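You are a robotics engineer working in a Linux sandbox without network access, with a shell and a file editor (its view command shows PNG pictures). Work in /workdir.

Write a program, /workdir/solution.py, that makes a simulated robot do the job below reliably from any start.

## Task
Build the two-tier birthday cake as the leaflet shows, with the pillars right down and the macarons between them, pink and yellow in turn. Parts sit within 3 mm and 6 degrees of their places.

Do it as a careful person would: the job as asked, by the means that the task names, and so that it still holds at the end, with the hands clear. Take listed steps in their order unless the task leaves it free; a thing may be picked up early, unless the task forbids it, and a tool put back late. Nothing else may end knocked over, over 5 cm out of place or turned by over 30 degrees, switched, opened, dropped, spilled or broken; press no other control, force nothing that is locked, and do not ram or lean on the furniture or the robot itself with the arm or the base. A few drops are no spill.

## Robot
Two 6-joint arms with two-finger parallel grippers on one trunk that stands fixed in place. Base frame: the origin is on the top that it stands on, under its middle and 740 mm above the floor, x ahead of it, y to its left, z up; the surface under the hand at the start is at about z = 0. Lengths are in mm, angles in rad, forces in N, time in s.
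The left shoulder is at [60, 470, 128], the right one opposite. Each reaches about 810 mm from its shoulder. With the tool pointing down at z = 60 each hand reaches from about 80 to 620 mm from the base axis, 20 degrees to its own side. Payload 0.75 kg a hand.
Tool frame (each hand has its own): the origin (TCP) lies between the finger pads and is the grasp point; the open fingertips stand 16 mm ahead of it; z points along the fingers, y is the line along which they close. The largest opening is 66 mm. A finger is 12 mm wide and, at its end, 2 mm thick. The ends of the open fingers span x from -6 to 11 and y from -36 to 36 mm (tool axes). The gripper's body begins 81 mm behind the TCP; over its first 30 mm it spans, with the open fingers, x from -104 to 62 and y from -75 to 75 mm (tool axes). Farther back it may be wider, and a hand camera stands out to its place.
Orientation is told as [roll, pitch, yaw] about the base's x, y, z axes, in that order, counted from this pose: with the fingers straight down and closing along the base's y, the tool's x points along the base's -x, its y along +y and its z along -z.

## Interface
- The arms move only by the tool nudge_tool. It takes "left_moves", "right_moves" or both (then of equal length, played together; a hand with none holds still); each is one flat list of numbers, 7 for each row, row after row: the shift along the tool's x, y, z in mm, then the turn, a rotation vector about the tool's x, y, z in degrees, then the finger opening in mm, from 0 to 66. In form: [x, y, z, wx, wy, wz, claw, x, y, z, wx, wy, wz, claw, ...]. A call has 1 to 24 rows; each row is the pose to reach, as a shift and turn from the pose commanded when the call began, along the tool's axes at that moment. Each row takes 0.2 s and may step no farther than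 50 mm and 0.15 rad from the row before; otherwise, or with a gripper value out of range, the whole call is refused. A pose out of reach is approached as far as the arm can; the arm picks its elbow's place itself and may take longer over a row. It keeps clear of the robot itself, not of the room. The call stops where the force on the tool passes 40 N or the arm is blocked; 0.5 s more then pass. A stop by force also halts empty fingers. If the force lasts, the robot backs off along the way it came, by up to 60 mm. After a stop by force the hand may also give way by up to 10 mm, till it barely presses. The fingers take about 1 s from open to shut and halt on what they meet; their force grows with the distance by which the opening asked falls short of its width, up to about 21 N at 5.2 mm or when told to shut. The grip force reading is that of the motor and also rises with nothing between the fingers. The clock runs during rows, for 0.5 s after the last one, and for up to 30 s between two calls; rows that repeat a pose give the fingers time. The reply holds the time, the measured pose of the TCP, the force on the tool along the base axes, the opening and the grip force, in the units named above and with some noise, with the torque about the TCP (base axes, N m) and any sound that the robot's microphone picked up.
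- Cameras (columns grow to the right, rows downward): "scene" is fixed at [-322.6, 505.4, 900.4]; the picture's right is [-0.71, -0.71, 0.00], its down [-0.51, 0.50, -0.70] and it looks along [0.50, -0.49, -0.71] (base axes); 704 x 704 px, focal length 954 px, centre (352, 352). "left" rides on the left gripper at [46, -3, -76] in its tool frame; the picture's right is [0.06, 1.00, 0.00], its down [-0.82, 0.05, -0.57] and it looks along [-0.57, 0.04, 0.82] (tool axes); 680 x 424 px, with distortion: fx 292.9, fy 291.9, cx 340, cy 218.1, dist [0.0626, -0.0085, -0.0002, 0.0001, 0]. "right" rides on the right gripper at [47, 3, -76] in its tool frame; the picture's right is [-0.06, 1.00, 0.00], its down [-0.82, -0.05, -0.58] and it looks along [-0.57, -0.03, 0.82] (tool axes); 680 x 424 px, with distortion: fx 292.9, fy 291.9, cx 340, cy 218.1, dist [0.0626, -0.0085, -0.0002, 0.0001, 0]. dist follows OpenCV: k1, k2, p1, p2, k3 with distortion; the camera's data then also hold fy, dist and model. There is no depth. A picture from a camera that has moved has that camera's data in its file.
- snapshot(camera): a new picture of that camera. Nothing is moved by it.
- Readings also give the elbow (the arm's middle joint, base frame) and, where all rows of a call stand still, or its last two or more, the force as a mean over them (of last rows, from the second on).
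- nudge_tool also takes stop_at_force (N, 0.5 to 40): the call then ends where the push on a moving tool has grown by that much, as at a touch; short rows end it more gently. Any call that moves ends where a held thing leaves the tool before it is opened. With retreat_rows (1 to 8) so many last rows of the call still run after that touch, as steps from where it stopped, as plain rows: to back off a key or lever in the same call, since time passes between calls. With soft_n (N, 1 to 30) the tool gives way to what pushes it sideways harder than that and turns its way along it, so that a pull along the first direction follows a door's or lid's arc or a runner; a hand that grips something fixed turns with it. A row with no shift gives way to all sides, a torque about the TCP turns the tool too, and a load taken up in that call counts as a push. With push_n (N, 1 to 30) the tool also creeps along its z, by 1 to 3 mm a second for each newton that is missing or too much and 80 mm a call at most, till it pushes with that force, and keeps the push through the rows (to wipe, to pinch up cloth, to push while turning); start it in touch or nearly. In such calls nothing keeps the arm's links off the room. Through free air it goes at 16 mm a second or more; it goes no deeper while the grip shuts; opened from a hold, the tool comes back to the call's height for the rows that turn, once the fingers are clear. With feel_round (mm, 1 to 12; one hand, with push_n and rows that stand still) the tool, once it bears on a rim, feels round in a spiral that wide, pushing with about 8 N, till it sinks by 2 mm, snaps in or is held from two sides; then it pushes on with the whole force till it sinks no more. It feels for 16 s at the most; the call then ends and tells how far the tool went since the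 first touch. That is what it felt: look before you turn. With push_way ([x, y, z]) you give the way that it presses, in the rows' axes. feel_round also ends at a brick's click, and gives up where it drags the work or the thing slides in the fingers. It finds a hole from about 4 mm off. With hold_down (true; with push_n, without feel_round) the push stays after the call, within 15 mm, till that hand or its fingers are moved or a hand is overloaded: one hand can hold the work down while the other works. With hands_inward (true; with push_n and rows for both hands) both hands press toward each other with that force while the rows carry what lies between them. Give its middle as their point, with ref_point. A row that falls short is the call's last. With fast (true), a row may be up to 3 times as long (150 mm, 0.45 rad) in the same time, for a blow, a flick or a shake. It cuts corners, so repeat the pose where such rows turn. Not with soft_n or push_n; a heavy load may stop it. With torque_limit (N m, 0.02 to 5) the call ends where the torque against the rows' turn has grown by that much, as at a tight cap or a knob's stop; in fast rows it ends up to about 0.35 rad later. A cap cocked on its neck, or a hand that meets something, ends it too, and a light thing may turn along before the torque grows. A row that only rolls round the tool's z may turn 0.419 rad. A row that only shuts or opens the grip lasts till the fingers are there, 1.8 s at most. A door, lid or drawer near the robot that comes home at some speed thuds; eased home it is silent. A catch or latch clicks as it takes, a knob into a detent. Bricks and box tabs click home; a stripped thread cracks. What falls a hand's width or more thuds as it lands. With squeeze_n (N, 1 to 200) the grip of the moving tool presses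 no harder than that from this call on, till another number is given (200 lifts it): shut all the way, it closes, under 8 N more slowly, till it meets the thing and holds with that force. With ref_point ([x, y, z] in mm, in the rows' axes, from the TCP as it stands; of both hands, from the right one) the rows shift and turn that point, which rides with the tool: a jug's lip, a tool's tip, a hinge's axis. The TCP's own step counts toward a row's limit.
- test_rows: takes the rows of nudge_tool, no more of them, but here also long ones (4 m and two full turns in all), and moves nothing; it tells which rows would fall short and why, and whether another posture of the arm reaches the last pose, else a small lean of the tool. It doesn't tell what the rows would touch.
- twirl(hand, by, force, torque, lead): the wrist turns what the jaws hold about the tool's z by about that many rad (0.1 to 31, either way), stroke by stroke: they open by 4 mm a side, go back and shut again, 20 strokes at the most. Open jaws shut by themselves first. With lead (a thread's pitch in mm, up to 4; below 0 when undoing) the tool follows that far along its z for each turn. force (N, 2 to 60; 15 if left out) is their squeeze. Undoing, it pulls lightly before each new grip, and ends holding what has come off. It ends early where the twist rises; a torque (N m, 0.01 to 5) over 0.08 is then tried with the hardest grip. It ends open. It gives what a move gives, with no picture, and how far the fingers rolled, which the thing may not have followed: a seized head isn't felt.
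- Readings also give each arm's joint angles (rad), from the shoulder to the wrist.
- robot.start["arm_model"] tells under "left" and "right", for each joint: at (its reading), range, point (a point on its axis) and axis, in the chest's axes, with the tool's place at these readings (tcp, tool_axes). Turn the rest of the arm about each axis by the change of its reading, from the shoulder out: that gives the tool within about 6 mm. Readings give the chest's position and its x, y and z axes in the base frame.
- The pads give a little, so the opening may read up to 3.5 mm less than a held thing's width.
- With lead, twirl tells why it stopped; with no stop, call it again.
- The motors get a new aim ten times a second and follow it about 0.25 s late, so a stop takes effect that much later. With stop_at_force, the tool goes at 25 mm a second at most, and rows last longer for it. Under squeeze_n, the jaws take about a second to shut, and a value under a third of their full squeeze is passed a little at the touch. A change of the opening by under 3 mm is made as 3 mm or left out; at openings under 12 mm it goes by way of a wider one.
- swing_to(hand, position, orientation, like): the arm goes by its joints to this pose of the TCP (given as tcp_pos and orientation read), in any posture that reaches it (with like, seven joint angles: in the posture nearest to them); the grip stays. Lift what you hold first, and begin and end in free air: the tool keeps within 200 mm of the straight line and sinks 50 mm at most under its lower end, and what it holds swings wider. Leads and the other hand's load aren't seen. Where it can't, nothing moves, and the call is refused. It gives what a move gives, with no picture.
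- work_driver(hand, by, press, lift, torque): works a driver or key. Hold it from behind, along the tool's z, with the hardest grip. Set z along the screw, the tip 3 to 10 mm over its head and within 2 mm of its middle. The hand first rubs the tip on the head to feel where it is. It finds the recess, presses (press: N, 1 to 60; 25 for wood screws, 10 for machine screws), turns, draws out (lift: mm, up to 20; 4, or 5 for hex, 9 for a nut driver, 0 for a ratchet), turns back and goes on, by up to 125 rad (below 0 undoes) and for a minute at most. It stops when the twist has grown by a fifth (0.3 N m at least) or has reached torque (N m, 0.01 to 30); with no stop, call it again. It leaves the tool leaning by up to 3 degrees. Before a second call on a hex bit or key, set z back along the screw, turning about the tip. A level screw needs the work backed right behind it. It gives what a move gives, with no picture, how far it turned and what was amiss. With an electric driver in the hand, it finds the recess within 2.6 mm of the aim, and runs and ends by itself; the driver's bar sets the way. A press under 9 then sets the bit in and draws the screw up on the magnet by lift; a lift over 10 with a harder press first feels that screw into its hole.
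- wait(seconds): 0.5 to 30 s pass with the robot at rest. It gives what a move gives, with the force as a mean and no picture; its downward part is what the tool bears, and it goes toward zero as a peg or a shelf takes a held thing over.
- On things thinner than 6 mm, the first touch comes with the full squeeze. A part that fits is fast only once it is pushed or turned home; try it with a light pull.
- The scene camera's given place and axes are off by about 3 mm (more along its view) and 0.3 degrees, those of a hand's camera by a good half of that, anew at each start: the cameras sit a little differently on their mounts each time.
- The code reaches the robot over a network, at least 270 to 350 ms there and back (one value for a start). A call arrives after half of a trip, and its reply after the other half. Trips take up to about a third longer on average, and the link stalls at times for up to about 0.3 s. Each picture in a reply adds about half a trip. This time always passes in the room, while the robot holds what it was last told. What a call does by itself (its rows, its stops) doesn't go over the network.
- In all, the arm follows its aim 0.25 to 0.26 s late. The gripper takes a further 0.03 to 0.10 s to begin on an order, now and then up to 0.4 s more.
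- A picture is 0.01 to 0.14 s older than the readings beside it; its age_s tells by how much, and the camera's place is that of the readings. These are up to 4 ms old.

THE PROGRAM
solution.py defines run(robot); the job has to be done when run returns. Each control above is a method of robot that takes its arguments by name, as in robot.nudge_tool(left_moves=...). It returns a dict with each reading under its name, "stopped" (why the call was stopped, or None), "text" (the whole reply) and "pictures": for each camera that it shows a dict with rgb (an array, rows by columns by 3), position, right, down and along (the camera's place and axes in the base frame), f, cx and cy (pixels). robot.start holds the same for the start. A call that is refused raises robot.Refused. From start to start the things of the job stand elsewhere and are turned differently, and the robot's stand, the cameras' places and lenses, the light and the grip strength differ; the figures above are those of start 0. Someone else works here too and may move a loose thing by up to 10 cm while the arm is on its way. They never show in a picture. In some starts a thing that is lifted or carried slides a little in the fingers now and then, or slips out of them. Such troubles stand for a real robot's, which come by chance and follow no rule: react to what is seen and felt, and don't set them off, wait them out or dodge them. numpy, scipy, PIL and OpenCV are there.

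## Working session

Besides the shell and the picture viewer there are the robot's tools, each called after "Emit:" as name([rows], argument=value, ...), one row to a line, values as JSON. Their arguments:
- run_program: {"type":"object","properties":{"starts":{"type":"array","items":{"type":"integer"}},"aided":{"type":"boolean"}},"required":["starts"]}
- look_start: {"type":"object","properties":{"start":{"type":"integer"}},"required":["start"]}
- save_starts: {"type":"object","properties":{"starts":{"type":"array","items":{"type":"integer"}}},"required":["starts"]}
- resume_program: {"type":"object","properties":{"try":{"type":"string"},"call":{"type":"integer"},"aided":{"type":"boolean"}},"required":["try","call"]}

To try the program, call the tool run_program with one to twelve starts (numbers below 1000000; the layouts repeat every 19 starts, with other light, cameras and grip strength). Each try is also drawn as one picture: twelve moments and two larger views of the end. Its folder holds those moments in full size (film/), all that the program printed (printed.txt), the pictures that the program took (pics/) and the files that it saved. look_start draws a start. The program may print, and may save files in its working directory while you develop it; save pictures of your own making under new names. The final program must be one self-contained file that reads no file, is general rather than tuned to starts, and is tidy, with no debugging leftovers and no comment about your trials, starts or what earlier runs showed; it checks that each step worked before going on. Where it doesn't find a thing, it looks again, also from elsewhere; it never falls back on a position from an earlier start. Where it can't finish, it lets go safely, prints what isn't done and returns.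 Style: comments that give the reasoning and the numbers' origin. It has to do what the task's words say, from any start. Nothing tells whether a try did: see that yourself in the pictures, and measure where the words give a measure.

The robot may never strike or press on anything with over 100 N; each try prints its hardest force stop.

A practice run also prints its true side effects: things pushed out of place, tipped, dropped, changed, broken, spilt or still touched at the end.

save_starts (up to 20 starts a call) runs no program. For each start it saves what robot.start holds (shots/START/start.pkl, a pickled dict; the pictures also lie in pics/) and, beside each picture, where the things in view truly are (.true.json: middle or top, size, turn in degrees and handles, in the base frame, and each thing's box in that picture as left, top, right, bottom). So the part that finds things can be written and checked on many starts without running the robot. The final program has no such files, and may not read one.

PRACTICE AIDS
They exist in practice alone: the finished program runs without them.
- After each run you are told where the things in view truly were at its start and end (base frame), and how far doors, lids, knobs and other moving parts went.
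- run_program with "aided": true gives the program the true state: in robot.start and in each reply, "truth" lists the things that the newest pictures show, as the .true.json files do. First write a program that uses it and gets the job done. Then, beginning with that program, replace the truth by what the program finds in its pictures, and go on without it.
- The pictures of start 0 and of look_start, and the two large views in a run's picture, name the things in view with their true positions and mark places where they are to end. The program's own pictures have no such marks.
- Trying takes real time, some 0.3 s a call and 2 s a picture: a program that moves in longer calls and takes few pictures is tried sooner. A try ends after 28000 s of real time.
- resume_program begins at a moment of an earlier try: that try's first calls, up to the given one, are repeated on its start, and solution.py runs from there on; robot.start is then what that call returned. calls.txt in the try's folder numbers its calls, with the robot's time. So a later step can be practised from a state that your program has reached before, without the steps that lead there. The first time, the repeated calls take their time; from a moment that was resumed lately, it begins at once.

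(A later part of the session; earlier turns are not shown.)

```bash
cd /workdir && cat dev/e39.py && cat dev/arg.txt && cat dev/tr.py && cat src/70_skills*
```

```text
def run(robot):
    R=Spy(robot); S=Builder(R); start=int(os.getcwd().split('start')[-1])
    take=S.take; trace=[]; lim=[0]
    nudge=R.__getattr__('nudge_tool')
    def nn(**k):
        if 'squeeze_n' in k: lim[0]=k['squeeze_n']
        return nudge(**k)
    R.nudge_tool=nn
    def logged(reply):
        out=take(reply)
        for a in S.arms:
            if a.opening<20: trace.append('%s%s:%.1f/%.1f%s'%('' if trace and trace[-1][1]==lim[0] else '|L%.1f '%lim[0],'%.0f'%a.tool[2,3],a.read_gap,a.squeeze,'!'*bool(reply['stopped']))); trace[-1]=(trace[-1],lim[0])
        return out
    S.take=logged
    def flush(tag): dbg('TRACE',tag,' '.join(t for t,_ in trace)); trace.clear()
    G=globals(); exec(open('/workdir/dev/arg.txt').read(),G,{'start':start,'G':G})
    rest=S.rest
    try:
        for arm in S.arms: S.anchor(arm)
        for arm in S.arms: S.rest(arm)
        for arm in S.arms: S.grip(arm,0); dbg('strength',arm.side,arm.squeeze); S.grip(arm,66)
        trace.clear()
        S.get_bearings(); S.steps=S.read_leaflet(); S.step=step=S.steps[8]
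        for trial in range(TRIALS):
            dbg('TRIAL',trial); G.update(VARIANT(start,trial)); G['OFF_THE_PLATE']=PLATE_DEPTH+7
            try:
                seat=seat_on(step.base,step.seat); arm=S.pick_tier(seat); t=R.truth['small white cake'][0]; flush('pick %s t%d'%('/'.join('%g'%v for v in VARIANT(start,trial).values()),t['tilt'])); gap=arm.read_gap
                S.rest=lambda *a,**k: None
                S.carry(arm,shifted(arm.tool,UP*60),arm.tool); flush('carry'); S.put_back(arm); flush('back')
                if gap<8: break
            except Trouble as t:
                flush('trouble'); dbg('!!! SETBACK',trial,t); S.rest=rest
                S.recover()
                for arm in S.arms:
                    if arm.held: S.put_back(arm); S.recover()
            if time.time()-T0>LIMIT: break
        S.rest=rest; S.recover(); dbg('TRACE squash %.3f'%S.tier.error.value[6])
    except Exception: dbg(traceback.format_exc()); print(traceback.format_exc()[-500:])
    dbg('END call',R.n,'t',R.t,keep(S))
G['TRIALS']=5; G['LIMIT']=700
G['VARIANT']=lambda start,trial: dict(PLATE_DEPTH=24.5, SHUT_ON_PLATE=(11.,10.)[trial%2], NARROW_SQUEEZE=4.9, PINCH_DIP=8)
import sys,re,glob
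for d in sorted(glob.glob('/workdir/runs/%s_*'%sys.argv[1])):
    L=open(d+'/dbg.txt').read().split('\n'); print('##',d[-3:],[l.split()[-1] for l in L if l.startswith('strength right')]); n=0
    for l in L:
        if 'SETBACK' in l: print('  ',l)
        if not l.startswith('TRACE'): continue
        w=re.sub(r'\b\d+:','',l).replace('|L','L').replace('.0,',',').replace('.0]',']').split()[1:]
        if w[0]=='back': print('   back',' '.join(w[-2:]))
        elif w[0]=='carry': print('   carry',w[-1])
        elif w[0]=='cyc':
            n+=1
            if n<=int(sys.argv[2]): print('   ',' '.join(w[2:]))
        else: print('  ',' '.join(w))
        if n>=int(sys.argv[2]) and len(sys.argv)>3: break
# ------------------------------------------------------------------------------------------------
# Handling
# ------------------------------------------------------------------------------------------------

# How far a part may sit from where it was gripped (mm and rad, in the tool's axes), and from where it
# was seen to have slipped to. The pads centre it in y.
AS_GRIPPED = np.array([0.6, 0.5, 0.6, 0.01, 0.01, 0.01])
AS_SLIPPED = np.array([2.5, 0.6, 2.5, 0.02, 0.06, 0.02])
WIDE_VIEW = (290, 340, 400)      # from this far a camera has all of a cake in its picture
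NEAR_VIEW = (150, 190, 240, 300)
# N of squeeze. Cake and macarons dent from 7 N on, and the fingers yield only to 2 N more than their limit.
FULL_SQUEEZE, MACARON_SQUEEZE, LIFTING_SQUEEZE, CARRYING_SQUEEZE = 200.0, 4.0, 4.9, 5.6
NARROW_SQUEEZE = 4.9
SHUT_ON_PLATE, LEAST_PRYING = 10.5, 1.5
LEAST_GAP = 0.35        # of a held part's width; pads and soft parts give, and the opening is read at the tips
CARRIED_SQUASH = 0.19   # the tier is this much lower while it hangs in the fingers, and springs back
# Guesses at how a part has slipped: its slide down and away from the camera (mm), its swing (rad), and the odds of that.
SLIPS = ((0, 0, 0, 0.85), (10, 0, 0, 0.85), (0, -8, 0, 0.7), (0, 8, 0, 0.7),
         *((slide, 0, swing, 0.7) for slide in (0, 10) for swing in (-0.3, 0.3)))
# A drooping plate pries the fingers apart: they read LEVEL_GAP if it is level, and its rim is 20 mm deep in them.
LEVEL_GAP, DROOP_PER_MM = 10.3, 1 / 20


def in_hand(arm, local, spread):
    """Expects the held part at this pose in the tool's frame, but for a slide on the pads and a turn about them."""
    thing = arm.held
    thing.put(arm.tool @ local, arm, thing.error.value[6])
    thing.doubt(spread + np.eye(6)[3] * 0.05 * (thing.shape is TIER), arm.tool[:3, :3], apply(inverse(local), PAD))
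    # It sinks most easily along itself, and the star can roll about its stick.
    thing.error.cov[2, 2] += 1.0
    thing.error.cov[5, 5] += 0.04 ** 2 * (thing.shape is STAR)
    return thing


def droop_in(arm):
    return DROOP_PER_MM * max(arm.read_gap - LEVEL_GAP, 0) * arm.keeps_level


def mismatch(thing, frame, seat):
    """How far a part's pose is from its seat: its middle sideways and upward in mm, and its turn in degrees."""
    offset, middle = inverse(seat) @ frame, UP * thing.shape.long / 2
    shift = apply(offset, middle) - middle
    twist = wrap(np.degrees(bearing(offset[:3, 0])), thing.shape.spin) if thing.shape.spin > 15 else 0
    return length(shift[:2]), shift[2], np.hypot(np.degrees(np.arccos(min(offset[2, 2], 1))), twist)


def seat_on(base, seat):
    """A seat's pose in the base frame; it sinks with its base's squash."""
    return shifted(base.frame() @ seat, -UP * base.error.value[6] * (TIER_TOP - 8))


class Handler(Finder):
    """Takes parts and sets them down, looking at each step."""

    lift = None       # the tool's poses with which the tier was last lifted
    droop = 0.0       # how far it hung down when that was last felt

    def choose_pick(self, things, seat, least=-np.inf, gone=()):
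        """The part, the arm and the tool's pose that serve best to fill a seat, if their score is over `least`."""
        shape = things[0].shape
        grips = sorted(grips_of(shape), key=lambda grip: -firmness(shape, grip))
        room, rooms = self.room([*things, *gone]), {thing: self.room([thing, *gone]) for thing in things}
        found = (least, None)
        near, far = sorted(self.arms, key=lambda arm: length(arm.shoulder - things[0].place))
        for (arm, detour), grip in itertools.product(((near, 0), (far, 2)), grips):
            merit = firmness(shape, grip) - detour
            if found[0] < ENOUGH_GAP - 1.5 + merit:
                setting = best_setting(arm, room, shape, seat, grip)[0]
                for thing in things if setting + merit > found[0] else ():
                    picking, tool = best_pick(arm, rooms[thing], thing, grip)
                    found = best([found, (min(setting, picking) + merit, (thing, arm, tool))])
        return found if found[1] else NONE

    def watch(self, arm, tools, targets, distances):
        """Posts the other hand's camera where it sees the targets from across this hand's own view.

        This hand will go through these poses meanwhile; the first is the one to be seen best.
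        Returns the arms whose cameras see the work.
        """
        helper, targets = self.other(arm), np.atleast_2d(targets)
        busy = [arm.solve(tool, arm.angles) for tool in tools]
        own = heading(bearing(targets.mean(axis=0) - apply(tools[0], arm.camera[:3, 3])))
        helper.opening = WIDE_OPEN
        if self.post(helper, targets, lambda sight: 2 * abs(np.cross(sight, own)[2]) - 2 * abs(sight[2] + 0.6), distances, busy):
            return [arm, helper]
        dbg('   NO HELPER')
        return [arm]

    # Taking and letting go

    def close_in(self, arm, thing, grip, ways, eyes):
        """Brings the open fingers around a part, with a look at it from each of these ways back."""
        # A rod's distance hardly shows from the side; that of its block and the other rods in it does.
        base = thing.holder if getattr(thing.holder, "shape", None) in BLOCKS else thing
        for way in ways:
            self.move(arm, backed(taking(thing, grip), way))
            doubt = 3.0 if way == ways[0] else 1.5
            group = [on_top(base, doubt, 0.01 * doubt * (base.shape.spin > 15 or is_lying(base.frame())))]
            group += [on_top(rod, 0.4) for rod in self.riders(base)]
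            views = [self.look(eye, arm) for eye in eyes]
            # Far from the cake an arm may be 1.5 mm higher or lower than is thought; that must not pass for distance.
            views[0].error.cov[:3, :3] += np.outer(arm.tool[2, :3], arm.tool[2, :3]) * 1.5 ** 2
            dbg('      close', record(self, views, [thing, *(other for other in group if other is not thing)]))
            if best_agreement(self.measure(views, group), thing) < BORNE_OUT:
                self.move(arm, backed(arm.tool, max(STAND_OFF - way, 1)))
                raise Trouble(f"the {thing.shape.name} is not where it was")
        tool = taking(thing, grip)
        self.move(arm, tool, step=8.0)
        miss = self.settle(arm, tool, PAD, sideways=1.2, upright=1.5, tries=6)
        dbg('   around', miss, self.robot.near(thing))
        if length(miss) > 3.5:
            self.move(arm, backed(tool, STAND_OFF))
            raise Trouble(f"the fingers do not get around the {thing.shape.name}")

    def holds(self, arm, shape):
        if shape is TIER:
            return arm.squeeze > LEAST_PRYING
        return LEAST_GAP * shape.width < arm.read_gap < shape.width + 4

    def shut_on(self, arm, thing, squeeze, to=0.0):
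        opening = arm.opening
        self.grip(arm, to, squeeze_n=squeeze)
        if not self.holds(arm, thing.shape):
            dbg('   shut at', arm.read_gap)
            self.grip(arm, WIDE_OPEN if thing.shape is TIER else opening)
            self.move(arm, backed(arm.tool, STAND_OFF), step=12.0)
            raise Trouble(f"the fingers did not get the {thing.shape.name}")
        # The pads have pushed it to their middle.
        local = inverse(arm.tool) @ thing.frame()
        aside = apply(local, apply(inverse(local), PAD) * UP)[1]
        thing.put(arm.tool @ shifted(local, [0, -aside, 0]), arm)
        arm.held, arm.hold = thing, (thing.local, AS_GRIPPED)

    def let_go(self, arm, holder=None):
        """Opens the fingers and draws them back; the part stays with its new holder."""
        thing, arm.held = arm.held, None
        if thing.holder is arm:
            thing.put(thing.frame(), holder)
        self.grip(arm, thing.shape.width + PLAY)
        self.move(arm, backed(arm.tool, OFF_THE_PLATE if thing.shape is TIER else STAND_OFF), step=12.0)

    def note_slip(self, arm, views):
        """Tries whether the part fits the pictures clearly better at a clearly different spot in the fingers."""
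        def trial(local, spread, reaches):
            tally = self.match(views, [in_hand(arm, local, spread)], reaches)
            for view in views:
                view.error.value = view.arm.bias.copy()
            count = sum(borne_out.sum() for _, borne_out in tally.values())
            return agreement(tally, thing), agreement(tally, thing) * np.sqrt(count)

        thing, (was, spread) = arm.held, arm.hold
        hinge, down = np.eye(3)[0 if thing.shape is TIER else 1], -arm.tool[2, :3] * [1, 0, 1]
        share, score = trial(was, spread, (8, 4, 2))
        found, points = (score, arm.hold), thing_balls(thing.shape)[:, :3]
        sights = np.array([unit(point - arm.camera[:3, 3]) for point in apply(was, points)])
        for slide, away, swing, odds in SLIPS:
            if share < (0.6 if swing or away else 0.85):
                pivot = PAD + slide * down + away * unit(PAD - arm.camera[:3, 3])
                seen, score = trial(pose(pivot, turn(hinge * swing)) @ pose(-PAD) @ was, 2 * AS_SLIPPED, (24, 12, 4, 2))
                # A change along the line of sight hardly shows, and is too easily imagined.
                if np.linalg.norm(np.cross(apply(thing.local, points) - apply(was, points), sights), axis=1).mean() < 2.0:
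                    seen, odds = 0, 0.58
                share, found = max(share, seen), best([found, (odds * score, (thing.local, AS_SLIPPED))])
        dbg('      hyp', 'SLIPPED' * (found[1] is not arm.hold), '%.2f' % share)
        arm.hold = found[1]

    def gauge(self, arm, eyes, others=()):
        """Measures how a part sits in the fingers, along with other things that are in view."""
        thing, views = arm.held, [self.look(eye, arm) for eye in eyes]
        if not self.holds(arm, thing.shape):
            raise Trouble(f"the {thing.shape.name} has slipped out")
        dbg('      gauge', record(self, views, [thing, *others]), (was := arm.hold[0]) is None or '')
        self.note_slip(arm, views)
        tally = self.measure(views, [in_hand(arm, *arm.hold), *others])
        if thing.shape is TIER:       # it keeps sinking a little
            arm.hold = (thing.local, AS_SLIPPED)
        dbg('      slip', apply(inverse(was) @ thing.local, apply(inverse(was), PAD)) - apply(inverse(was), PAD), np.degrees(turn_of(inverse(was) @ thing.local)), 'gap', arm.read_gap)
        if best_agreement(tally, thing) < 0.3:
            raise Trouble(f"the {thing.shape.name} is not to be seen in the fingers")
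        return tally

    def pick(self, arm, thing, tool):
        shape, grip = thing.shape, inverse(thing.frame()) @ tool
        self.rest(self.other(arm))
        # The fingers open as wide as leaves them no less room outside than inside.
        room = self.room([thing])
        arm.opening = shape.width + max((18, 14, PLAY), key=lambda play: min(
            play / 2, room.gap(moved(raised(tool), hand_balls(shape.width + play))) + 1))
        self.travel(arm, backed(tool, LOOK_OFF))
        self.close_in(arm, thing, grip, (LOOK_OFF, STAND_OFF, 14.0), [arm])
        rise = 12 if is_lying(thing.frame()) or not shape.spike else shape.spike + 14
        self.shut_on(arm, thing, FULL_SQUEEZE if shape in RODS else MACARON_SQUEEZE)
        if not self.move(arm, shifted(arm.tool, UP * rise), step=10.0):
            raise Trouble(f"the {shape.name} did not come up")
        self.gauge(arm, [arm])

    def pick_tier(self, seat):
        tier = self.tier
        if tier not in self.things or self.cake not in self.things:
            raise Trouble("a cake is not to be seen")
        room = self.room([tier])
        choices = [(best_carrying(arm, room, tier.frame(), seat), arm) for arm in self.arms]
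        (_, grip), arm = max(choices, key=lambda choice: choice[0][0] - 0.005 * length(choice[1].shoulder - tier.place))
        if grip is None:
            raise Trouble("neither hand can bring the top tier to its place")
        dbg('PICK tier', arm.side, _, np.degrees(bearing((tier.frame() @ grip)[:3, 2])), grip[2, 1], 'call', self.robot.n, self.robot.t)
        lift = lifting(tier.frame() @ grip)
        self.rest(self.other(arm))
        arm.opening = WIDE_OPEN
        self.travel(arm, backed(lift[0], 70))
        eyes = self.watch(arm, [lift[0], lift[-1]], tier.place + UP * 52, WIDE_VIEW)
        self.close_in(arm, tier, inverse(tier.frame()) @ lift[0], (70, OFF_THE_PLATE), eyes)
        self.lift = lifting(tier.frame() @ grip)
        self.lift_tier(arm)
        self.droop, arm.hold = 0.0, (inverse(grip), AS_SLIPPED)
        self.feel_droop(arm)
        self.gauge(arm, eyes)
        dbg('   seen droop %.1f squash %.3f' % (np.degrees(np.arccos(min(tier.frame()[2, 2], 1))), tier.error.value[6]), self.robot.near(tier))
        return arm

    def lift_tier(self, arm):
        """Takes the tier off its ring, from where the open fingers are around it."""
        # Closing fingers jump on by 3 mm at the touch, which would crush a plate that lies flat in them. So they
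        # first tip it up loosely; then such a jump only lifts its far side.
        self.grip(arm, LOOSE_ON_PLATE, squeeze_n=NARROW_SQUEEZE)
        self.move(arm, self.lift[1], step=3.0)
        self.shut_on(arm, self.tier, FULL_SQUEEZE, SHUT_ON_PLATE)
        self.roll(arm, (2, 3))

    def roll(self, arm, stages):
        """Goes through stages of the tier's lift. Its rolling rim can pass for a slip, which stops a call."""
        for stage in stages:
            for _ in range(3):
                if self.move(arm, self.lift[stage], step=2.0):
                    break

    def feel_droop(self, arm):
        """Follows how the tier hangs in the fingers by how far it has pried them apart."""
        dbg('   held droop %.1f gap %.1f gf %.1f' % (np.degrees(droop_in(arm)), arm.read_gap, arm.squeeze))
        if droop_in(arm) > MOST_DROOP or not self.holds(arm, TIER):
            raise Trouble("the top tier is not held well")
        hinge = arm.tool[:3, :3].T @ np.cross(UP, arm.tool[:3, 2])
        arm.hold = (pose(PAD, turn(hinge * (droop_in(arm) - self.droop))) @ pose(-PAD) @ arm.hold[0], AS_SLIPPED)
        self.droop = droop_in(arm)
        self.tier.put(arm.tool @ arm.hold[0], arm, CARRIED_SQUASH)

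    def carry(self, arm, *corners):
        """Moves the tier a short way at a time, so that it is felt in time if it sags."""
        for corner in corners:
            start = arm.tool
            for part in np.linspace(0, 1, int(span(start, corner) / 80) + 2)[1:]:
                if not self.move(arm, between(start, corner, part), step=10.0):
                    raise Trouble(f"the {arm.side} arm was held up on its way")
                self.feel_droop(arm)

    def put_back(self, arm):
        """Undoes the tier's lift."""
        stand = shifted(self.riser.frame(), UP * RISER_TOP)
        # It may have slid in the fingers, and has to come down with all its sockets outside the ring.
        tips = apply(inverse(self.tier.local), TIPS)[:2]
        slid = length(tips) - (PLATE_RADIUS - PLATE_DEPTH)
        lift = self.lift = [backed(tool, slid) for tool in self.lift]
        dbg('   slid %.1f' % slid)
        if length((arm.tool - lift[-1])[:2, 3]) > 15:
            self.move(arm, *high_way(arm.tool, lift[-1], droop_in(arm)), step=8.0)
        self.roll(arm, (3, 2, 1))
        arm.held = None
        self.tier.put(stand, squash=0.02)
        self.tier.may_lean = True       # the ring may have been dragged to under one of its sockets
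        self.grip(arm, LOOSE_ON_PLATE)
        self.move(arm, lift[0], step=3.0)
        self.grip(arm, WIDE_OPEN)
        self.move(arm, backed(arm.tool, 70), step=8.0)

    # Setting down

    def lay_aside(self, arm):
        """Lowers a part onto a free spot of the work top, so that it does not fall when let go."""
        if arm.keeps_level:
            return self.put_back(arm)
        thing, side = arm.held, np.sign(arm.shoulder[1])
        room, found, balls = self.room(), NONE, thing_balls(thing.shape)
        for x, y, spin in itertools.product(range(120, 421, 30), range(80, 411, 30), range(-180, 180, 45)):
            tool = pose([x, side * y, 0], about_z(np.radians(spin)) @ arm.tool[:3, :3])
            lowest = moved(tool, np.vstack([moved(thing.local, balls), hand_balls(thing.shape.width + PLAY)]))
            tool = shifted(tool, UP * (1 - (lowest[:, 2] - lowest[:, 3]).min()))
            around = room.distances(apply(tool @ thing.local, balls[:, :3])).min()
            if min(around, 110) > found[0]:
                fits = ease(arm, room, [(raised(tool), 40), (shifted(tool, 50 * UP), 40), (backed(tool, STAND_OFF), 40)])
                found = best([found, (min(around, 110) + fits - ENOUGH_GAP, tool)])
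        if found is NONE:
            raise Trouble(f"there is no place to lay the {thing.shape.name} aside")
        self.travel(arm, shifted(found[1], 50 * UP))
        self.move(arm, found[1], step=5.0)
        self.let_go(arm)

    def set_down(self, arm, base, seat):
        """Puts the held part into its seat, which is a pose in the frame of the base."""
        thing = arm.held
        shape = thing.shape
        if shape is TIER:
            frame = nearest(spun(shape, seat_on(base, seat)), thing.frame())
        else:
            frame = best_setting(arm, self.room(), shape, seat_on(base, seat), inverse(thing.local))[1]
        seat = seat @ inverse(seat_on(base, seat)) @ frame

        def tool_at(rise):
            return shifted(seat_on(base, seat), UP * rise) @ inverse(thing.local)

        def miss():
            # The rods that are in the base help to tell where it is. They themselves stay as they were measured.
            marks = [rod.doubt([0.7, 0.7, 0.3, 0.01, 0.01, 0]) for rod in self.riders(base) if rod.shape in RODS]
            tally = self.gauge(arm, eyes, [on_top(base, 2.0, 0.005), *marks])
            for rod in marks:
                rod.error.value[:] = 0
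            if best_agreement(tally, base) < BORNE_OUT:
                raise Trouble(f"the {base.shape.name} is not where it was")
            dbg('   miss', np.round(mismatch(thing, thing.frame(), seat_on(base, seat)), 2), 'agree %.2f %.2f' % (agreement(tally, thing), agreement(tally, base)), self.robot.near(thing))
            return mismatch(thing, thing.frame(), seat_on(base, seat))

        if shape is TIER:
            self.rest(self.other(arm), priority=False)
            self.carry(arm, *high_way(arm.tool, tool_at(shape.spike + HOVER), self.droop))
            self.carry(arm, tool_at(shape.spike + HOVER))
        else:
            # The large cake may have been moved; that is seen from above all that stands on it.
            if base is self.cake and self.try_travel(arm, tool_at(shape.spike + LOOK_OFF)):
                tally = self.match([self.look(arm, arm)], [on_top(base, 3.0, 0.005)], (12, 7, 4, 2))
                dbg('      high %.2f' % agreement(tally, base, BORNE_OUT), base.error.value[:2])
                base.error.value[:] = 0
                if agreement(tally, base, BORNE_OUT) < 0.2:
                    raise Trouble("the large cake is not where it was")
            self.travel(arm, tool_at(shape.spike + HOVER))
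        rim = apply(frame, UP * shape.spike)
        if shape in RODS:
            targets = rim + np.outer([2, 7, 12, 22, 30], UP)
        else:
            targets = rim + (ring(60, 25, 8) if shape is TIER else ring(18, 12, 12))
        tools = [tool_at(shape.spike + 3), tool_at(0), backed(tool_at(0), STAND_OFF)]
        eyes = self.watch(arm, tools, targets, WIDE_VIEW if shape is TIER else NEAR_VIEW)
        miss()
        # Each small move ends a little differently, so what is not good enough is tried again.
        misses = 0
        for attempt in range(8):
            if misses > 2:
                raise Trouble(f"the {shape.name} does not go into its place")
            over = tool_at(shape.spike + (3.5 if shape.spike else 2.5))
            self.move(arm, over, step=6.0)
            self.settle(arm, over, thing.local[:3, 3], tries=3)
            sideways, rise, angle = miss()
            tip = length((thing.place - seat_on(base, seat)[:3, 3])[:2]) if shape.spike else sideways
            if tip > 0.9 + 0.15 * attempt or angle > 2.0 + 0.2 * attempt:
                continue
            # The cake is never pressed: parts are let go just over their seat, and settle by their weight.
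            if self.lower(arm, tool_at) if shape.spike else rise < 4.5:
                if shape is not TIER or miss()[1] < 3.5:
                    break
            if shape.spike:       # it was held up, so it is not quite where it was thought to be
                arm.hold, misses = (thing.local, AS_SLIPPED), misses + 1
        else:
            raise Trouble(f"the {shape.name} could not be aimed at its place")
        self.let_go(arm, base)
        thing.put(nearest(spun(shape, seat_on(base, seat)), base.frame()), base, 0.02 * (shape is TIER))
        self.check_seats([self.look(eye) for eye in eyes], base, [thing])

    def lower(self, arm, tool_at):
        """Goes down in stages, short ones at first. The arm gives about 1 mm for each newton, so it lags
        where the part is held up, well before that dents the cake; then it goes back."""
        spike = arm.held.shape.spike
        for rise in [spike - way for way in (5, 9, 13, 28, 43) if way < spike - 2] + [1.0]:
            free = self.move(arm, tool_at(rise), step=4.0)
            dbg('   lowered %.1f' % rise, arm.tool[:3, 3] - tool_at(rise)[:3, 3], self.robot.last[arm.side + '_contact_force'], self.robot.near(arm.held))
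            if not free or arm.tool[2, 3] - tool_at(rise)[2, 3] > 4.0:
                self.move(arm, tool_at(spike + 6), step=5.0)
                return False
        return True

    def check_seats(self, views, base, things):
        """Measures how parts sit in their base. One that is not there is no longer known."""
        for thing in things:
            thing.doubt([2, 2, 2, 0.04, 0.04, 0.06 * (thing.shape.spin > 15)], pivot=UP * thing.shape.spike)
        dbg('      check', record(self, views, [on_top(base, 1.5, 0.005), *things]))
        tally = self.measure(views, [on_top(base, 1.5, 0.005), *things])
        for thing in things:
            dbg('   seated', thing.shape.name, thing.local[:3, 3], np.degrees(turn_of(thing.local)), 'squash %.3f' % thing.error.value[6], 'agree %.2f %.2f' % (agreement(tally, thing), agreement(tally, base)), self.robot.near(thing))
            if best_agreement(tally, thing, BORNE_OUT) < 0.3:
                raise Trouble(f"a {thing.shape.name} is not where it was put")
```

```bash
cd /workdir && python3 dev/tr.py 074 3 | cut -c1-200; ls dev/src_0* -d; sed -n '/^# The top tier/,$p' src/55_grips* | head -150
```

```text
## 100 ['24.0']
   pick 23/4.4/4.9/8 t7 L4.9 17.4/0.4 17.4/0.4 L4.4 13.2/3.6 9.8/12.5 11.1/6.3 11.1/6.4 L5.6 11.1/6.3
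   back 18.0/0.4 18.0/0.6
   pick 24.5/4.4/4.9/8 t4 L4.9 17.7/1.0 17.7/0.3 L4.4 8.2/29.6 8.8/5.6 9.2/6.6 9.2/5.8 L5.1 9.2/6.3
   back 18.3/0.6 18.3/0.9
   trouble
   !!! SETBACK 2 the top tier is not where it was
   pick 24.5/4.4/200/8 t13 L200.0 17.7/0.9 17.7/1.1 L4.4 6.5/17.0 7.6/5.4 9.3/6.2 9.3/6.7 L5.6 9.3/6.7
   back 18.4/0.1 18.4/0.1
   squash 0.000
## 109 ['23.1']
   pick 23/4.9/4.9/8 t8 L4.9 18.1/0.2 18.1/0.2 12.9/5.4 12.6/3.5 13.3/5.9 13.3/5.9 L5.2 13.3/6.6
   back 17.8/0.1 17.8/0.1
   pick 24.5/4.9/4.9/8 t8 L4.9 17.4/0.7 17.4/0.5 12.6/3.0 12.6/3.1 13.3/6.3 13.3/6.0 L5.3 13.3/6.2
   back 18.1/0.8 18.1/0.3
   pick 23/4.9/200/8 t11 L200.0 18.5/0.1 18.5/0.2 L4.9 13.3/2.8 13.3/2.9 14.4/6.0 14.4/6.0 L5.3 14.4/6.5
   back 17.8/0.4 17.8/0.7
   trouble
   !!! SETBACK 3 the top tier is not where it was
   squash 0.009
## 112 ['26.0']
   pick 23/4.4/4.9/8 t8 L4.9 17.6/0.5 17.6/0.4 L4.4 12.3/4.0 12.3/3.0 13.2/6.3 13.2/5.5 L4.8 13.2/5.5
   back 17.8/0.5 17.8/0.2
   pick 24.5/4.4/4.9/8 t8 L4.9 19.4/0.9 19.4/0.0 L4.4 13.4/3.2 12.8/3.7 13.4/5.4 13.4/5.6 L4.9 13.4/5.7
   back 18.0/0.8 18.0/0.4
   pick 23/4.4/200/8 t9 L200.0 18.7/0.4 18.7/0.2 L4.4 12.8/3.3 12.8/3.3 13.6/6.2 13.6/6.2 L5.5 13.6/6.2
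   back 18.3/0.5 18.3/0.9
   trouble
   !!! SETBACK 3 the top tier is not where it was
   squash -0.000
## 113 ['15.5']
   pick 23/4.9/4.9/8 t10 L4.9 18.6/0.2 18.6/1.0 13.3/3.7 12.5/3.9 13.6/6.2 13.9/6.3 L5.6 13.9/6.6
   back 18.0/0.7 18.0/0.5
   trouble L4.9 17.4/0.1 17.4/0.4 13.3/3.4 12.8/3.4 14.2/6.5 18.0/5.4 18.0/5.5
   !!! SETBACK 1 the top tier is not held well
   trouble L4.9 18.0/5.3 18.0/5.8 18.0/6.4 15.4/3.5 13.0/3.5 18.3/0.5 18.3/0.2 L200.0 17.4/0.0 17.4/0.0 L4.9 0.0/8.9 18.0/0.1 18.0/0.1
   !!! SETBACK 2 the fingers did not get the top tier
   trouble L4.9 18.0/0.1 18.0/0.1 18.0/0.1
   !!! SETBACK 3 a cake is not to be seen
   squash 0.000
## 118 ['25.7']
   pick 23/4.4/4.9/8 t8 L4.9 17.4/0.8 17.4/1.2 L4.4 12.3/3.7 12.3/3.0 13.3/6.4 13.3/6.4 L5.6 13.3/6.4
   back 17.8/0.4 17.8/0.5
   pick 24.5/4.4/4.9/8 t9 L4.9 17.4/0.6 17.4/0.3 L4.4 12.6/2.7 12.6/2.9 13.8/6.2 13.8/6.1 L5.4 13.8/6.4
   back 18.2/0.4 18.2/0.1
   pick 23/4.4/200/8 t9 L200.0 18.6/1.0 18.6/0.2 L4.4 13.0/4.8 12.6/3.7 13.6/7.1 13.6/6.1 L5.4 13.6/6.7
   back 17.9/1.0 17.9/0.8
   trouble
   !!! SETBACK 3 the top tier is not where it was
   squash -0.026
## t85 ['20.3']
   pick 23/4.9/4.9/8 t10 L4.9 18.3/0.4 18.3/0.4 13.7/2.7 12.5/3.7 13.7/7.0 13.7/6.9 L5.6 13.7/6.7
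   back 17.9/0.2 17.9/0.9
   pick 24.5/4.9/4.9/8 t10 L4.9 18.3/0.5 18.3/0.6 13.3/4.4 12.9/3.4 14.0/5.7 14.0/6.6 L5.6 14.0/6.4
   back 18.3/0.5 18.3/0.6
   trouble L200.0 17.9/0.3 17.9/0.4 L4.9 13.7/3.5 12.5/4.6 13.7/6.7 17.6/5.5 17.6/5.9
   !!! SETBACK 2 the top tier is not held well
   trouble L4.9 17.6/5.7 17.6/6.0 17.6/5.6 15.6/4.2 12.9/3.2 17.9/0.0 17.9/0.2 L200.0 17.9/0.1 17.9/0.0 L4.9 0.0/4.4 17.9/0.1 17.9/0.0
   !!! SETBACK 3 the fingers did not get the top tier
   squash 0.000
## t88 ['24.0']
   pick 23/4.4/4.9/8 t6 L4.9 19.0/0.6 19.0/0.5 L4.4 13.1/3.3 12.0/4.7 12.5/7.3 12.5/6.4 L5.6 12.5/6.7
   back 18.4/1.3 18.4/0.7
   pick 24.5/4.4/4.9/8 t6 L4.9 17.3/0.7 17.3/0.3 L4.4 12.9/3.4 10.4/7.6 11.4/6.5 11.4/6.7 L5.6 11.4/6.8
   back 18.4/0.6 18.4/1.0
   pick 23/4.4/200/8 t1 L200.0 18.2/0.7 18.2/0.8 L4.4 12.2/2.3 8.0/12.3 7.8/12.1 7.8/11.7 L5.6 7.8/11.4
   back 17.9/0.4 17.9/0.9
   squash 0.180
## t91 ['25.6']
   pick 23/4.9/4.9/8 t8 L4.9 17.4/0.6 17.4/0.7 12.5/3.0 12.5/3.0 13.3/6.2 13.3/6.6 L5.6 13.3/6.4
   back 18.0/0.3 18.0/0.2
   pick 24.5/4.9/4.9/8 t7 L4.9 17.7/0.7 17.7/0.7 12.8/4.4 12.5/3.3 13.0/5.5 13.0/5.4 13.0/6.0
   back 17.7/0.0 17.7/0.3
   pick 23/4.9/200/8 t7 L200.0 18.0/0.5 18.0/0.1 L4.9 13.6/3.2 12.2/3.8 12.8/6.2 12.8/6.4 L5.6 12.8/6.1
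   back 18.0/0.2 18.0/0.6
   pick 24.5/4.9/200/8 t15 L200.0 18.6/0.8 18.6/0.3 L4.9 13.0/4.6 12.8/3.4 13.6/6.6 13.6/6.5 L5.6 13.6/6.6
   back 18.0/0.1 18.0/0.6
   squash -0.004
## t95 ['19.7']
   pick 23/4.9/4.9/8 t10 L4.9 19.4/0.5 19.4/1.0 13.2/4.7 12.7/3.0 13.9/6.2 13.9/6.1 L5.4 13.9/6.6
   back 18.0/0.6 18.0/0.0
   pick 24.5/4.9/4.9/8 t9 L4.9 18.0/0.5 18.0/0.4 13.7/3.6 12.5/3.4 13.7/6.5 13.7/6.1 L5.4 13.7/6.2
   back 18.0/1.0 18.0/0.3
   trouble L200.0 18.0/0.5 18.0/0.6 L4.9 13.4/4.3 13.0/3.1 14.4/6.7 18.0/6.0 L5.3 18.0/6.0
   !!! SETBACK 2 the top tier is not held well
   trouble L5.3 18.0/6.3 18.0/6.6 18.0/6.3 15.4/3.3 13.0/3.8 18.0/0.7 18.0/0.4 L200.0 16.3/1.9 17.8/0.1 L4.9 0.0/0.1 18.0/0.0 18.0/0.0
   !!! SETBACK 3 the fingers did not get the top tier
   squash 0.000
## t96 ['25.9']
   pick 23/4.4/4.9/8 t8 L4.9 17.1/1.1 17.1/0.3 L4.4 11.5/4.3 11.5/4.2 13.4/6.8 13.4/6.4 L5.6 13.4/6.2
   back 18.8/0.5 18.8/0.8
   pick 24.5/4.4/4.9/8 t6 L4.9 34.4/0.4 17.4/0.5 L4.4 12.3/4.2 12.0/3.8 12.9/6.5 12.9/6.8 L5.6 12.9/6.5
   back 18.5/0.2 18.5/0.1
   pick 23/4.4/200/8 t9 L200.0 18.5/0.6 18.5/0.3 L4.4 12.9/4.2 12.6/3.0 13.7/6.4 13.7/6.1 L5.4 13.7/6.4
   back 17.9/0.3 17.9/0.6
   pick 24.5/4.4/200/8 t16 L200.0 18.2/0.3 18.2/0.7 L4.4 12.6/4.3 12.3/3.1 13.4/5.8 13.4/7.2 L5.6 13.4/6.7
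   back 17.9/0.2 17.9/0.0
   squash 0.000
dev/src_031
dev/src_032
dev/src_033
dev/src_035
dev/src_041
dev/src_049
dev/src_064
dev/src_067
dev/src_071
```

```bash
cd /workdir && cat src/55_grips*; diff dev/src_071/55_grips* src/55_grips*; diff dev/src_071/70_skills* src/70_skills*
```

```text
# ------------------------------------------------------------------------------------------------
# Choosing how to hold a part. A grip is the tool's pose in the part's frame.
# ------------------------------------------------------------------------------------------------

HOVER = 14.0          # a part stays this far over its seat's rim while its pose is measured
STAND_OFF = 45.0      # the fingers come in, and go out, along their own line for this way
LOOK_OFF = 100.0      # from this far back they pass over anything that may have been put there
PLAY = 10.0           # how much wider than a part the fingers open next to other things
TIPS = np.array([PAD[0], 0, FINGER[0, 0]])
PLATE_DEPTH = 23.0    # how far the fingers go over the plate's edge; the cake begins at 25.4 mm
LOOSE_ON_PLATE = 18.0
PINCH_DIP = 8
OFF_THE_PLATE = PLATE_DEPTH + 7
MOST_DROOP = np.radians(12.5)                  # to make up for more, the hand would have to reach into the macarons
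ENOUGH_GAP = 10.0     # more clearance than this earns a grip nothing more


def pinch(point, axes):
    return pose(point - axes @ PAD, axes)


def rod_grips(shape):
    """Where the fingers meet nothing but the stretch of the rod that they hold."""
    room = Room([Thing(shape, pose(1000 * UP))])
    grips = [pinch(UP * height, tool_axes(np.radians(spin), np.radians(lean)))
             for height in shape.holds for spin in ((0, 90, 81, 99, 72, 108) if shape is STAR else (0,))
             for lean in (-90, -75, -60, -45, 0, 15, 30, 45, 58, 67, 75, 82, 90, 105)]
    return [grip for grip in grips if room.gap(moved(shifted(grip, 1000 * UP), hand_balls(shape.width + 4))) > 1.2]


def lowest_finger(tool):
    return min(apply(tool, finger_corners(FINGER_ROOM[:1], 20, side))[:, 2].min() for side in (-1, 1))


def macaron_grips():
    """The fingers' ends at the lower shell, 5 mm up, so that they stay off the cake."""
    grips = [pinch(UP * 12, tool_axes(0, np.radians(lean))) for lean in (-20, 0, 15, 30, 42)]
    return [backed(grip, (5 - lowest_finger(grip)) / -grip[2, 2]) for grip in grips]


def plate_grips():
    """From the side, between two sockets: one finger under the plate, the other on its rim.

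    The tier is soft. Pinching the upright rim would bear its weight on a lever of a few mm and crush
    it; this way the lever is the depth of the grip, and the fingers press with about 7 N.
    """
    grips = []
    for way, roll in itertools.product(np.radians((0, -15, 15)), (1, -1)):
        ahead = heading(way)
        axes = np.transpose([roll * np.cross(UP, ahead), roll * UP, ahead])
        grips.append(pose(UP * RIM_TOP / 2 - ahead * (PLATE_RADIUS - PLATE_DEPTH) - axes @ TIPS, axes))
    return grips


def lifting(level):
    """The tool's poses that take the plate off its ring, for the level pose that would hold it there.

    Only wide open is the hand high enough to come in nearly level with its rail off the work top. As the fingers
    close, the lower one tips the plate about the far side of the ring, by 12 degrees, and the upper one comes down
    beside the cake. They pinch it while they point nearly along it, and come level as they rise.
    """
    ahead, down, tools = level[:3, 2], -np.sign(level[2, 1]), []
    underside = apply(level, TIPS) - UP * RIM_TOP / 2
    # The lower fingertip's rise and advance, the fingers' dip and their opening.
    for rise, advance, dip, opening in ((-4.5, 0, 4, WIDE_OPEN), (19, 2, PINCH_DIP, 13), (26, 2, 4, 13), (39, 2, 0, 12)):
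        axes = turn(np.cross(UP, ahead) * np.radians(dip)) @ level[:3, :3]
        tools.append(pose(underside + UP * rise + ahead * advance - axes @ (TIPS + [0, down * opening / 2, 0]), axes))
    return tools


def high_way(start, goal, droop):
    """The tool's poses over a start and a goal between which the tier is carried.

    It leans back a little, so that it would rather slide into the fingers than out of them. If it
    droops more than the hand can make up for, its far edge needs more height.
    """
    pitch = min(droop, MOST_DROOP) + np.radians(4)
    height = max(start[2, 3], goal[2, 3]) + 25 + 2 * PLATE_RADIUS * max(droop - pitch, 0)
    return [pose([*tool[:2, 3], height], turn(unit(np.cross(tool[:3, 2], UP)) * (pitch - np.arcsin(tool[2, 2]))) @ tool[:3, :3])
            for tool in (start, goal)]


def grips_of(shape):
    return rod_grips(shape) if shape in RODS else plate_grips() if shape is TIER else macaron_grips()


def spun(shape, frame):
    """The frames in which the part is the same as in this one."""
    return [frame @ pose(axes=about_z(spin)) for spin in np.radians(range(0, 360, shape.spin))]


def nearest(frames, frame):
    return max(frames, key=lambda other: np.trace(other[:3, :3].T @ frame[:3, :3]))


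def is_lying(frame):
    return frame[2, 2] < 0.5


def firmness(shape, grip):
    """A part is steered best when it is held low, and seen by the hand's camera at a small lean."""
    lean = np.arctan2(-grip[2, 0], -grip[2, 2])
    if shape in RODS:
        return -1.5 * abs(lean - 0.5) - 0.02 * (apply(grip, PAD)[2] - shape.spike)
    return -2 * abs(lean - 0.1)


def ease(arm, room, stations):
    """How well an arm fits at (tool pose, opening) stations: their least clearance, less its strain.

    It counts as a strain too if the hand's camera cannot see what is between the fingers at the first of them.
    """
    postures = []
    for tool, _ in stations:
        postures.append(arm.posture(tool))
        if postures[-1] is None or np.abs(postures[-1] - postures[-2:][0]).max() > 1.0:
            return -np.inf
    gap = ENOUGH_GAP
    for angles, (_, opening) in zip(postures, stations):
        gap = min(gap, room.gap(arm_balls(arm, angles, opening)))
        if gap < 1.0:
            return -np.inf
    # Small moves come out coarse near the straight wrist, and with the wrist rolled far round.
    strain = 6 * max(0.0, 0.7 - min(angles[4] for angles in postures)) + 0.5 * abs(postures[0][3]) + 0.2 * abs(postures[0][5])
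    strain += 0.35 * max(0.0, 8 - min(arm.own_gap(angles) for angles in postures))
    tool, opening = stations[0]
    between_fingers = apply(tool, PAD + np.outer(np.linspace(-0.4, 0.4, 5), [0, opening, 0]))
    strain += 6 * np.mean(~room.in_sight(apply(tool, arm.camera[:3, 3]), between_fingers))
    # What has gone wrong from one side is rather tried from another, some 20 degrees off at least.
    return gap - strain - 4 * sum(any(span(tool, spot) < 100 for tool, _ in stations) for spot in arm.shunned)


def taking(thing, grip):
    """The tool's pose for a grip, drawn back where the fingers would go into what the part lies on."""
    tool, level = thing.frame() @ grip, CAKE_TOP * (getattr(thing.holder, "shape", None) is CAKE)
    return backed(tool, max(0.0, level + 0.5 - lowest_finger(tool)) / max(-tool[2, 2], 0.3))


def raised(tool):
    """Fingers that are meant to come near to what a part lies on are judged higher up."""
    return shifted(tool, 7 * UP)


def best_pick(arm, room, thing, grip):
    """The ease and the tool's pose of the best way round to take a part with this grip."""
    shape, choices = thing.shape, []
    for frame in spun(shape, np.eye(4)):
        tool, wide = taking(thing, frame @ grip), shape.width + PLAY
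        stations = [(backed(tool, way), wide) for way in np.linspace(0, LOOK_OFF, 5)[1:]]
        if is_lying(thing.frame()):
            if abs(tool[2, 1]) < 0.34 and tool[2, 2] < -0.6:
                choices.append((ease(arm, room, [(raised(tool), wide)] + stations) + 4 * tool[2, 2] ** 2 - 8 * abs(tool[2, 1]) - 4, tool))
        else:
            stations = [(tool if shape.spike else raised(tool), wide), (shifted(tool, UP * (shape.spike + 20)), shape.width)] + stations
            choices.append((ease(arm, room, stations), tool))
    return best(choices)


def best_setting(arm, room, shape, seat, grip):
    """The ease and the part's pose of the best way round to set it down with this grip."""
    choices = []
    for frame in spun(shape, seat):
        tool, rise, wide = frame @ grip, shape.spike + HOVER, shape.width + PLAY
        stations = [(tool if shape.spike else raised(tool), wide), (shifted(tool, UP * rise), shape.width + 2),
                    (backed(tool, STAND_OFF), wide), (backed(tool, STAND_OFF / 2), wide),
                    (shifted(tool, UP * (rise + 7) / 2), shape.width + 2)]
        choices.append((ease(arm, room, stations), frame))
    return best(choices)


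def best_carrying(arm, room, frame, seat):
    """The ease and the grip with which an arm best takes the tier from this pose to its seat."""
    choices = []
    for grip in plate_grips():
        for start in spun(TIER, frame):
            lift, end = lifting(start @ grip), nearest(spun(TIER, seat), start) @ grip
            high, over = high_way(lift[-1], shifted(end, UP * (TIER.spike + HOVER)), MOST_DROOP / 2)
            carrying = [lift[1], lift[-1], *(between(high, over, k / 4) for k in range(5)), end, backed(end, OFF_THE_PLATE)]
            stations = [(backed(lift[0], way), WIDE_OPEN) for way in (LOOK_OFF, 0)] + [(tool, RIM_TOP + PLAY) for tool in carrying]
            score = ease(arm, room, stations) - 4 * abs(grip[1, 2])
            choices.append((score, inverse(frame) @ start @ grip))
    return best(choices)


9,11c9,13
< RIM_IN_HAND = np.array([PAD[0], 0, -2.4])      # 19 mm deep: the upper finger ends 4.6 mm from the cake
< OPEN_FOR_PLATE, LOOSE_ON_PLATE = 27.0, 18.0
< SHORT_OF_CAKE, OFF_THE_PLATE = 5.5, 26.0       # how far back the open fingers are clear of the cake, and of the plate
---
> TIPS = np.array([PAD[0], 0, FINGER[0, 0]])
> PLATE_DEPTH = 23.0    # how far the fingers go over the plate's edge; the cake begins at 25.4 mm
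> LOOSE_ON_PLATE = 18.0
> PINCH_DIP = 8
> OFF_THE_PLATE = PLATE_DEPTH + 7
49c51
<         grips.append(pose(UP * RIM_TOP / 2 - ahead * (PLATE_RADIUS - RIM / 2) - axes @ RIM_IN_HAND, axes))
---
>         grips.append(pose(UP * RIM_TOP / 2 - ahead * (PLATE_RADIUS - PLATE_DEPTH) - axes @ TIPS, axes))
56,58c58,60
<     Held level, the hand's rail would be in the work top. So it starts dipped, and comes level as it rises.
<     The plate meanwhile tips about the far side of the ring, by up to 14 degrees, and clings to the lower
<     finger. That finger trails the upper one while they dip, so they start as deep as the cake lets them.
---
>     Only wide open is the hand high enough to come in nearly level with its rail off the work top. As the fingers
>     close, the lower one tips the plate about the far side of the ring, by 12 degrees, and the upper one comes down
>     beside the cake. They pinch it while they point nearly along it, and come level as they rise.
60,61c62,65
<     rim, ahead, tools = apply(level, RIM_IN_HAND), level[:3, 2], []
<     for rise, dip in ((0, 17), (7, 15), (13, 12), (21, 8), (28, 4), (41, 0)):
---
>     ahead, down, tools = level[:3, 2], -np.sign(level[2, 1]), []
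>     underside = apply(level, TIPS) - UP * RIM_TOP / 2
>     # The lower fingertip's rise and advance, the fingers' dip and their opening.
>     for rise, advance, dip, opening in ((-4.5, 0, 4, WIDE_OPEN), (19, 2, PINCH_DIP, 13), (26, 2, 4, 13), (39, 2, 0, 12)):
63c67
<         tools.append(pose(rim + UP * rise + ahead * 4.0 - axes @ RIM_IN_HAND, axes))
---
>         tools.append(pose(underside + UP * rise + ahead * advance - axes @ (TIPS + [0, down * opening / 2, 0]), axes))
174,176c178,180
<             tools = [backed(lift[0], LOOK_OFF), lift[0], lift[-1], *(between(high, over, k / 4) for k in range(5)),
<                      end, backed(end, OFF_THE_PLATE)]
<             score = ease(arm, room, [(tool, OPEN_FOR_PLATE) for tool in tools]) - 4 * abs(grip[1, 2])
---
>             carrying = [lift[1], lift[-1], *(between(high, over, k / 4) for k in range(5)), end, backed(end, OFF_THE_PLATE)]
>             stations = [(backed(lift[0], way), WIDE_OPEN) for way in (LOOK_OFF, 0)] + [(tool, RIM_TOP + PLAY) for tool in carrying]
>             score = ease(arm, room, stations) - 4 * abs(grip[1, 2])
12a13,14
> NARROW_SQUEEZE = 4.9
> SHUT_ON_PLATE, LEAST_PRYING = 10.5, 1.5
113a116,117
>         if shape is TIER:
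>             return arm.squeeze > LEAST_PRYING
116c120
<     def shut_on(self, arm, thing, squeeze):
---
>     def shut_on(self, arm, thing, squeeze, to=0.0):
118c122
<         self.grip(arm, 0, squeeze_n=squeeze)
---
>         self.grip(arm, to, squeeze_n=squeeze)
121c125
<             self.grip(arm, opening)
---
>             self.grip(arm, WIDE_OPEN if thing.shape is TIER else opening)
205c209
<         arm.opening = OPEN_FOR_PLATE
---
>         arm.opening = WIDE_OPEN
208c212
<         self.close_in(arm, tier, inverse(tier.frame()) @ backed(lift[0], SHORT_OF_CAKE), (66, 27), eyes)
---
>         self.close_in(arm, tier, inverse(tier.frame()) @ lift[0], (70, OFF_THE_PLATE), eyes)
218c222
<         """Takes the tier off its ring, from where the open fingers are around its rim."""
---
>         """Takes the tier off its ring, from where the open fingers are around it."""
221,230c225,228
<         self.grip(arm, LOOSE_ON_PLATE, squeeze_n=FULL_SQUEEZE)
<         self.move(arm, self.lift[0], step=2.0)
<         self.move(arm, *self.lift[1:4], step=3.0)
<         self.shut_on(arm, self.tier, LIFTING_SQUEEZE)
<         self.take(self.robot.wait(seconds=1.0))
<         # Once they have borne its weight they follow it gently. Rocking it down and up again then works its rim
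<         # 3 mm deeper into their taper, so that the weight pries less at them.
<         self.roll(arm, (4, 3, 2, 1, 2, 3, 4, 5))
<         # A limit nearer to what it pries with lets them yield less to a jolt; one over that would crush it.
<         self.grip(arm, 0, squeeze_n=float(np.clip(arm.squeeze - 0.7, LIFTING_SQUEEZE, CARRYING_SQUEEZE)))
---
>         self.grip(arm, LOOSE_ON_PLATE, squeeze_n=NARROW_SQUEEZE)
>         self.move(arm, self.lift[1], step=3.0)
>         self.shut_on(arm, self.tier, FULL_SQUEEZE, SHUT_ON_PLATE)
>         self.roll(arm, (2, 3))
259,260c257,263
<         """Undoes the tier's lift. The fingers open half way down, for rolling back would wring the plate."""
<         stand, lift = shifted(self.riser.frame(), UP * RISER_TOP), self.lift
---
>         """Undoes the tier's lift."""
>         stand = shifted(self.riser.frame(), UP * RISER_TOP)
>         # It may have slid in the fingers, and has to come down with all its sockets outside the ring.
>         tips = apply(inverse(self.tier.local), TIPS)[:2]
>         slid = length(tips) - (PLATE_RADIUS - PLATE_DEPTH)
>         lift = self.lift = [backed(tool, slid) for tool in self.lift]
>         dbg('   slid %.1f' % slid)
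263c266
<         self.roll(arm, (5, 4, 3, 2))
---
>         self.roll(arm, (3, 2, 1))
268,269c271,272
<         self.move(arm, *lift[1::-1], backed(lift[0], SHORT_OF_CAKE), step=3.0)
<         self.grip(arm, OPEN_FOR_PLATE)
---
>         self.move(arm, lift[0], step=3.0)
>         self.grip(arm, WIDE_OPEN)
```

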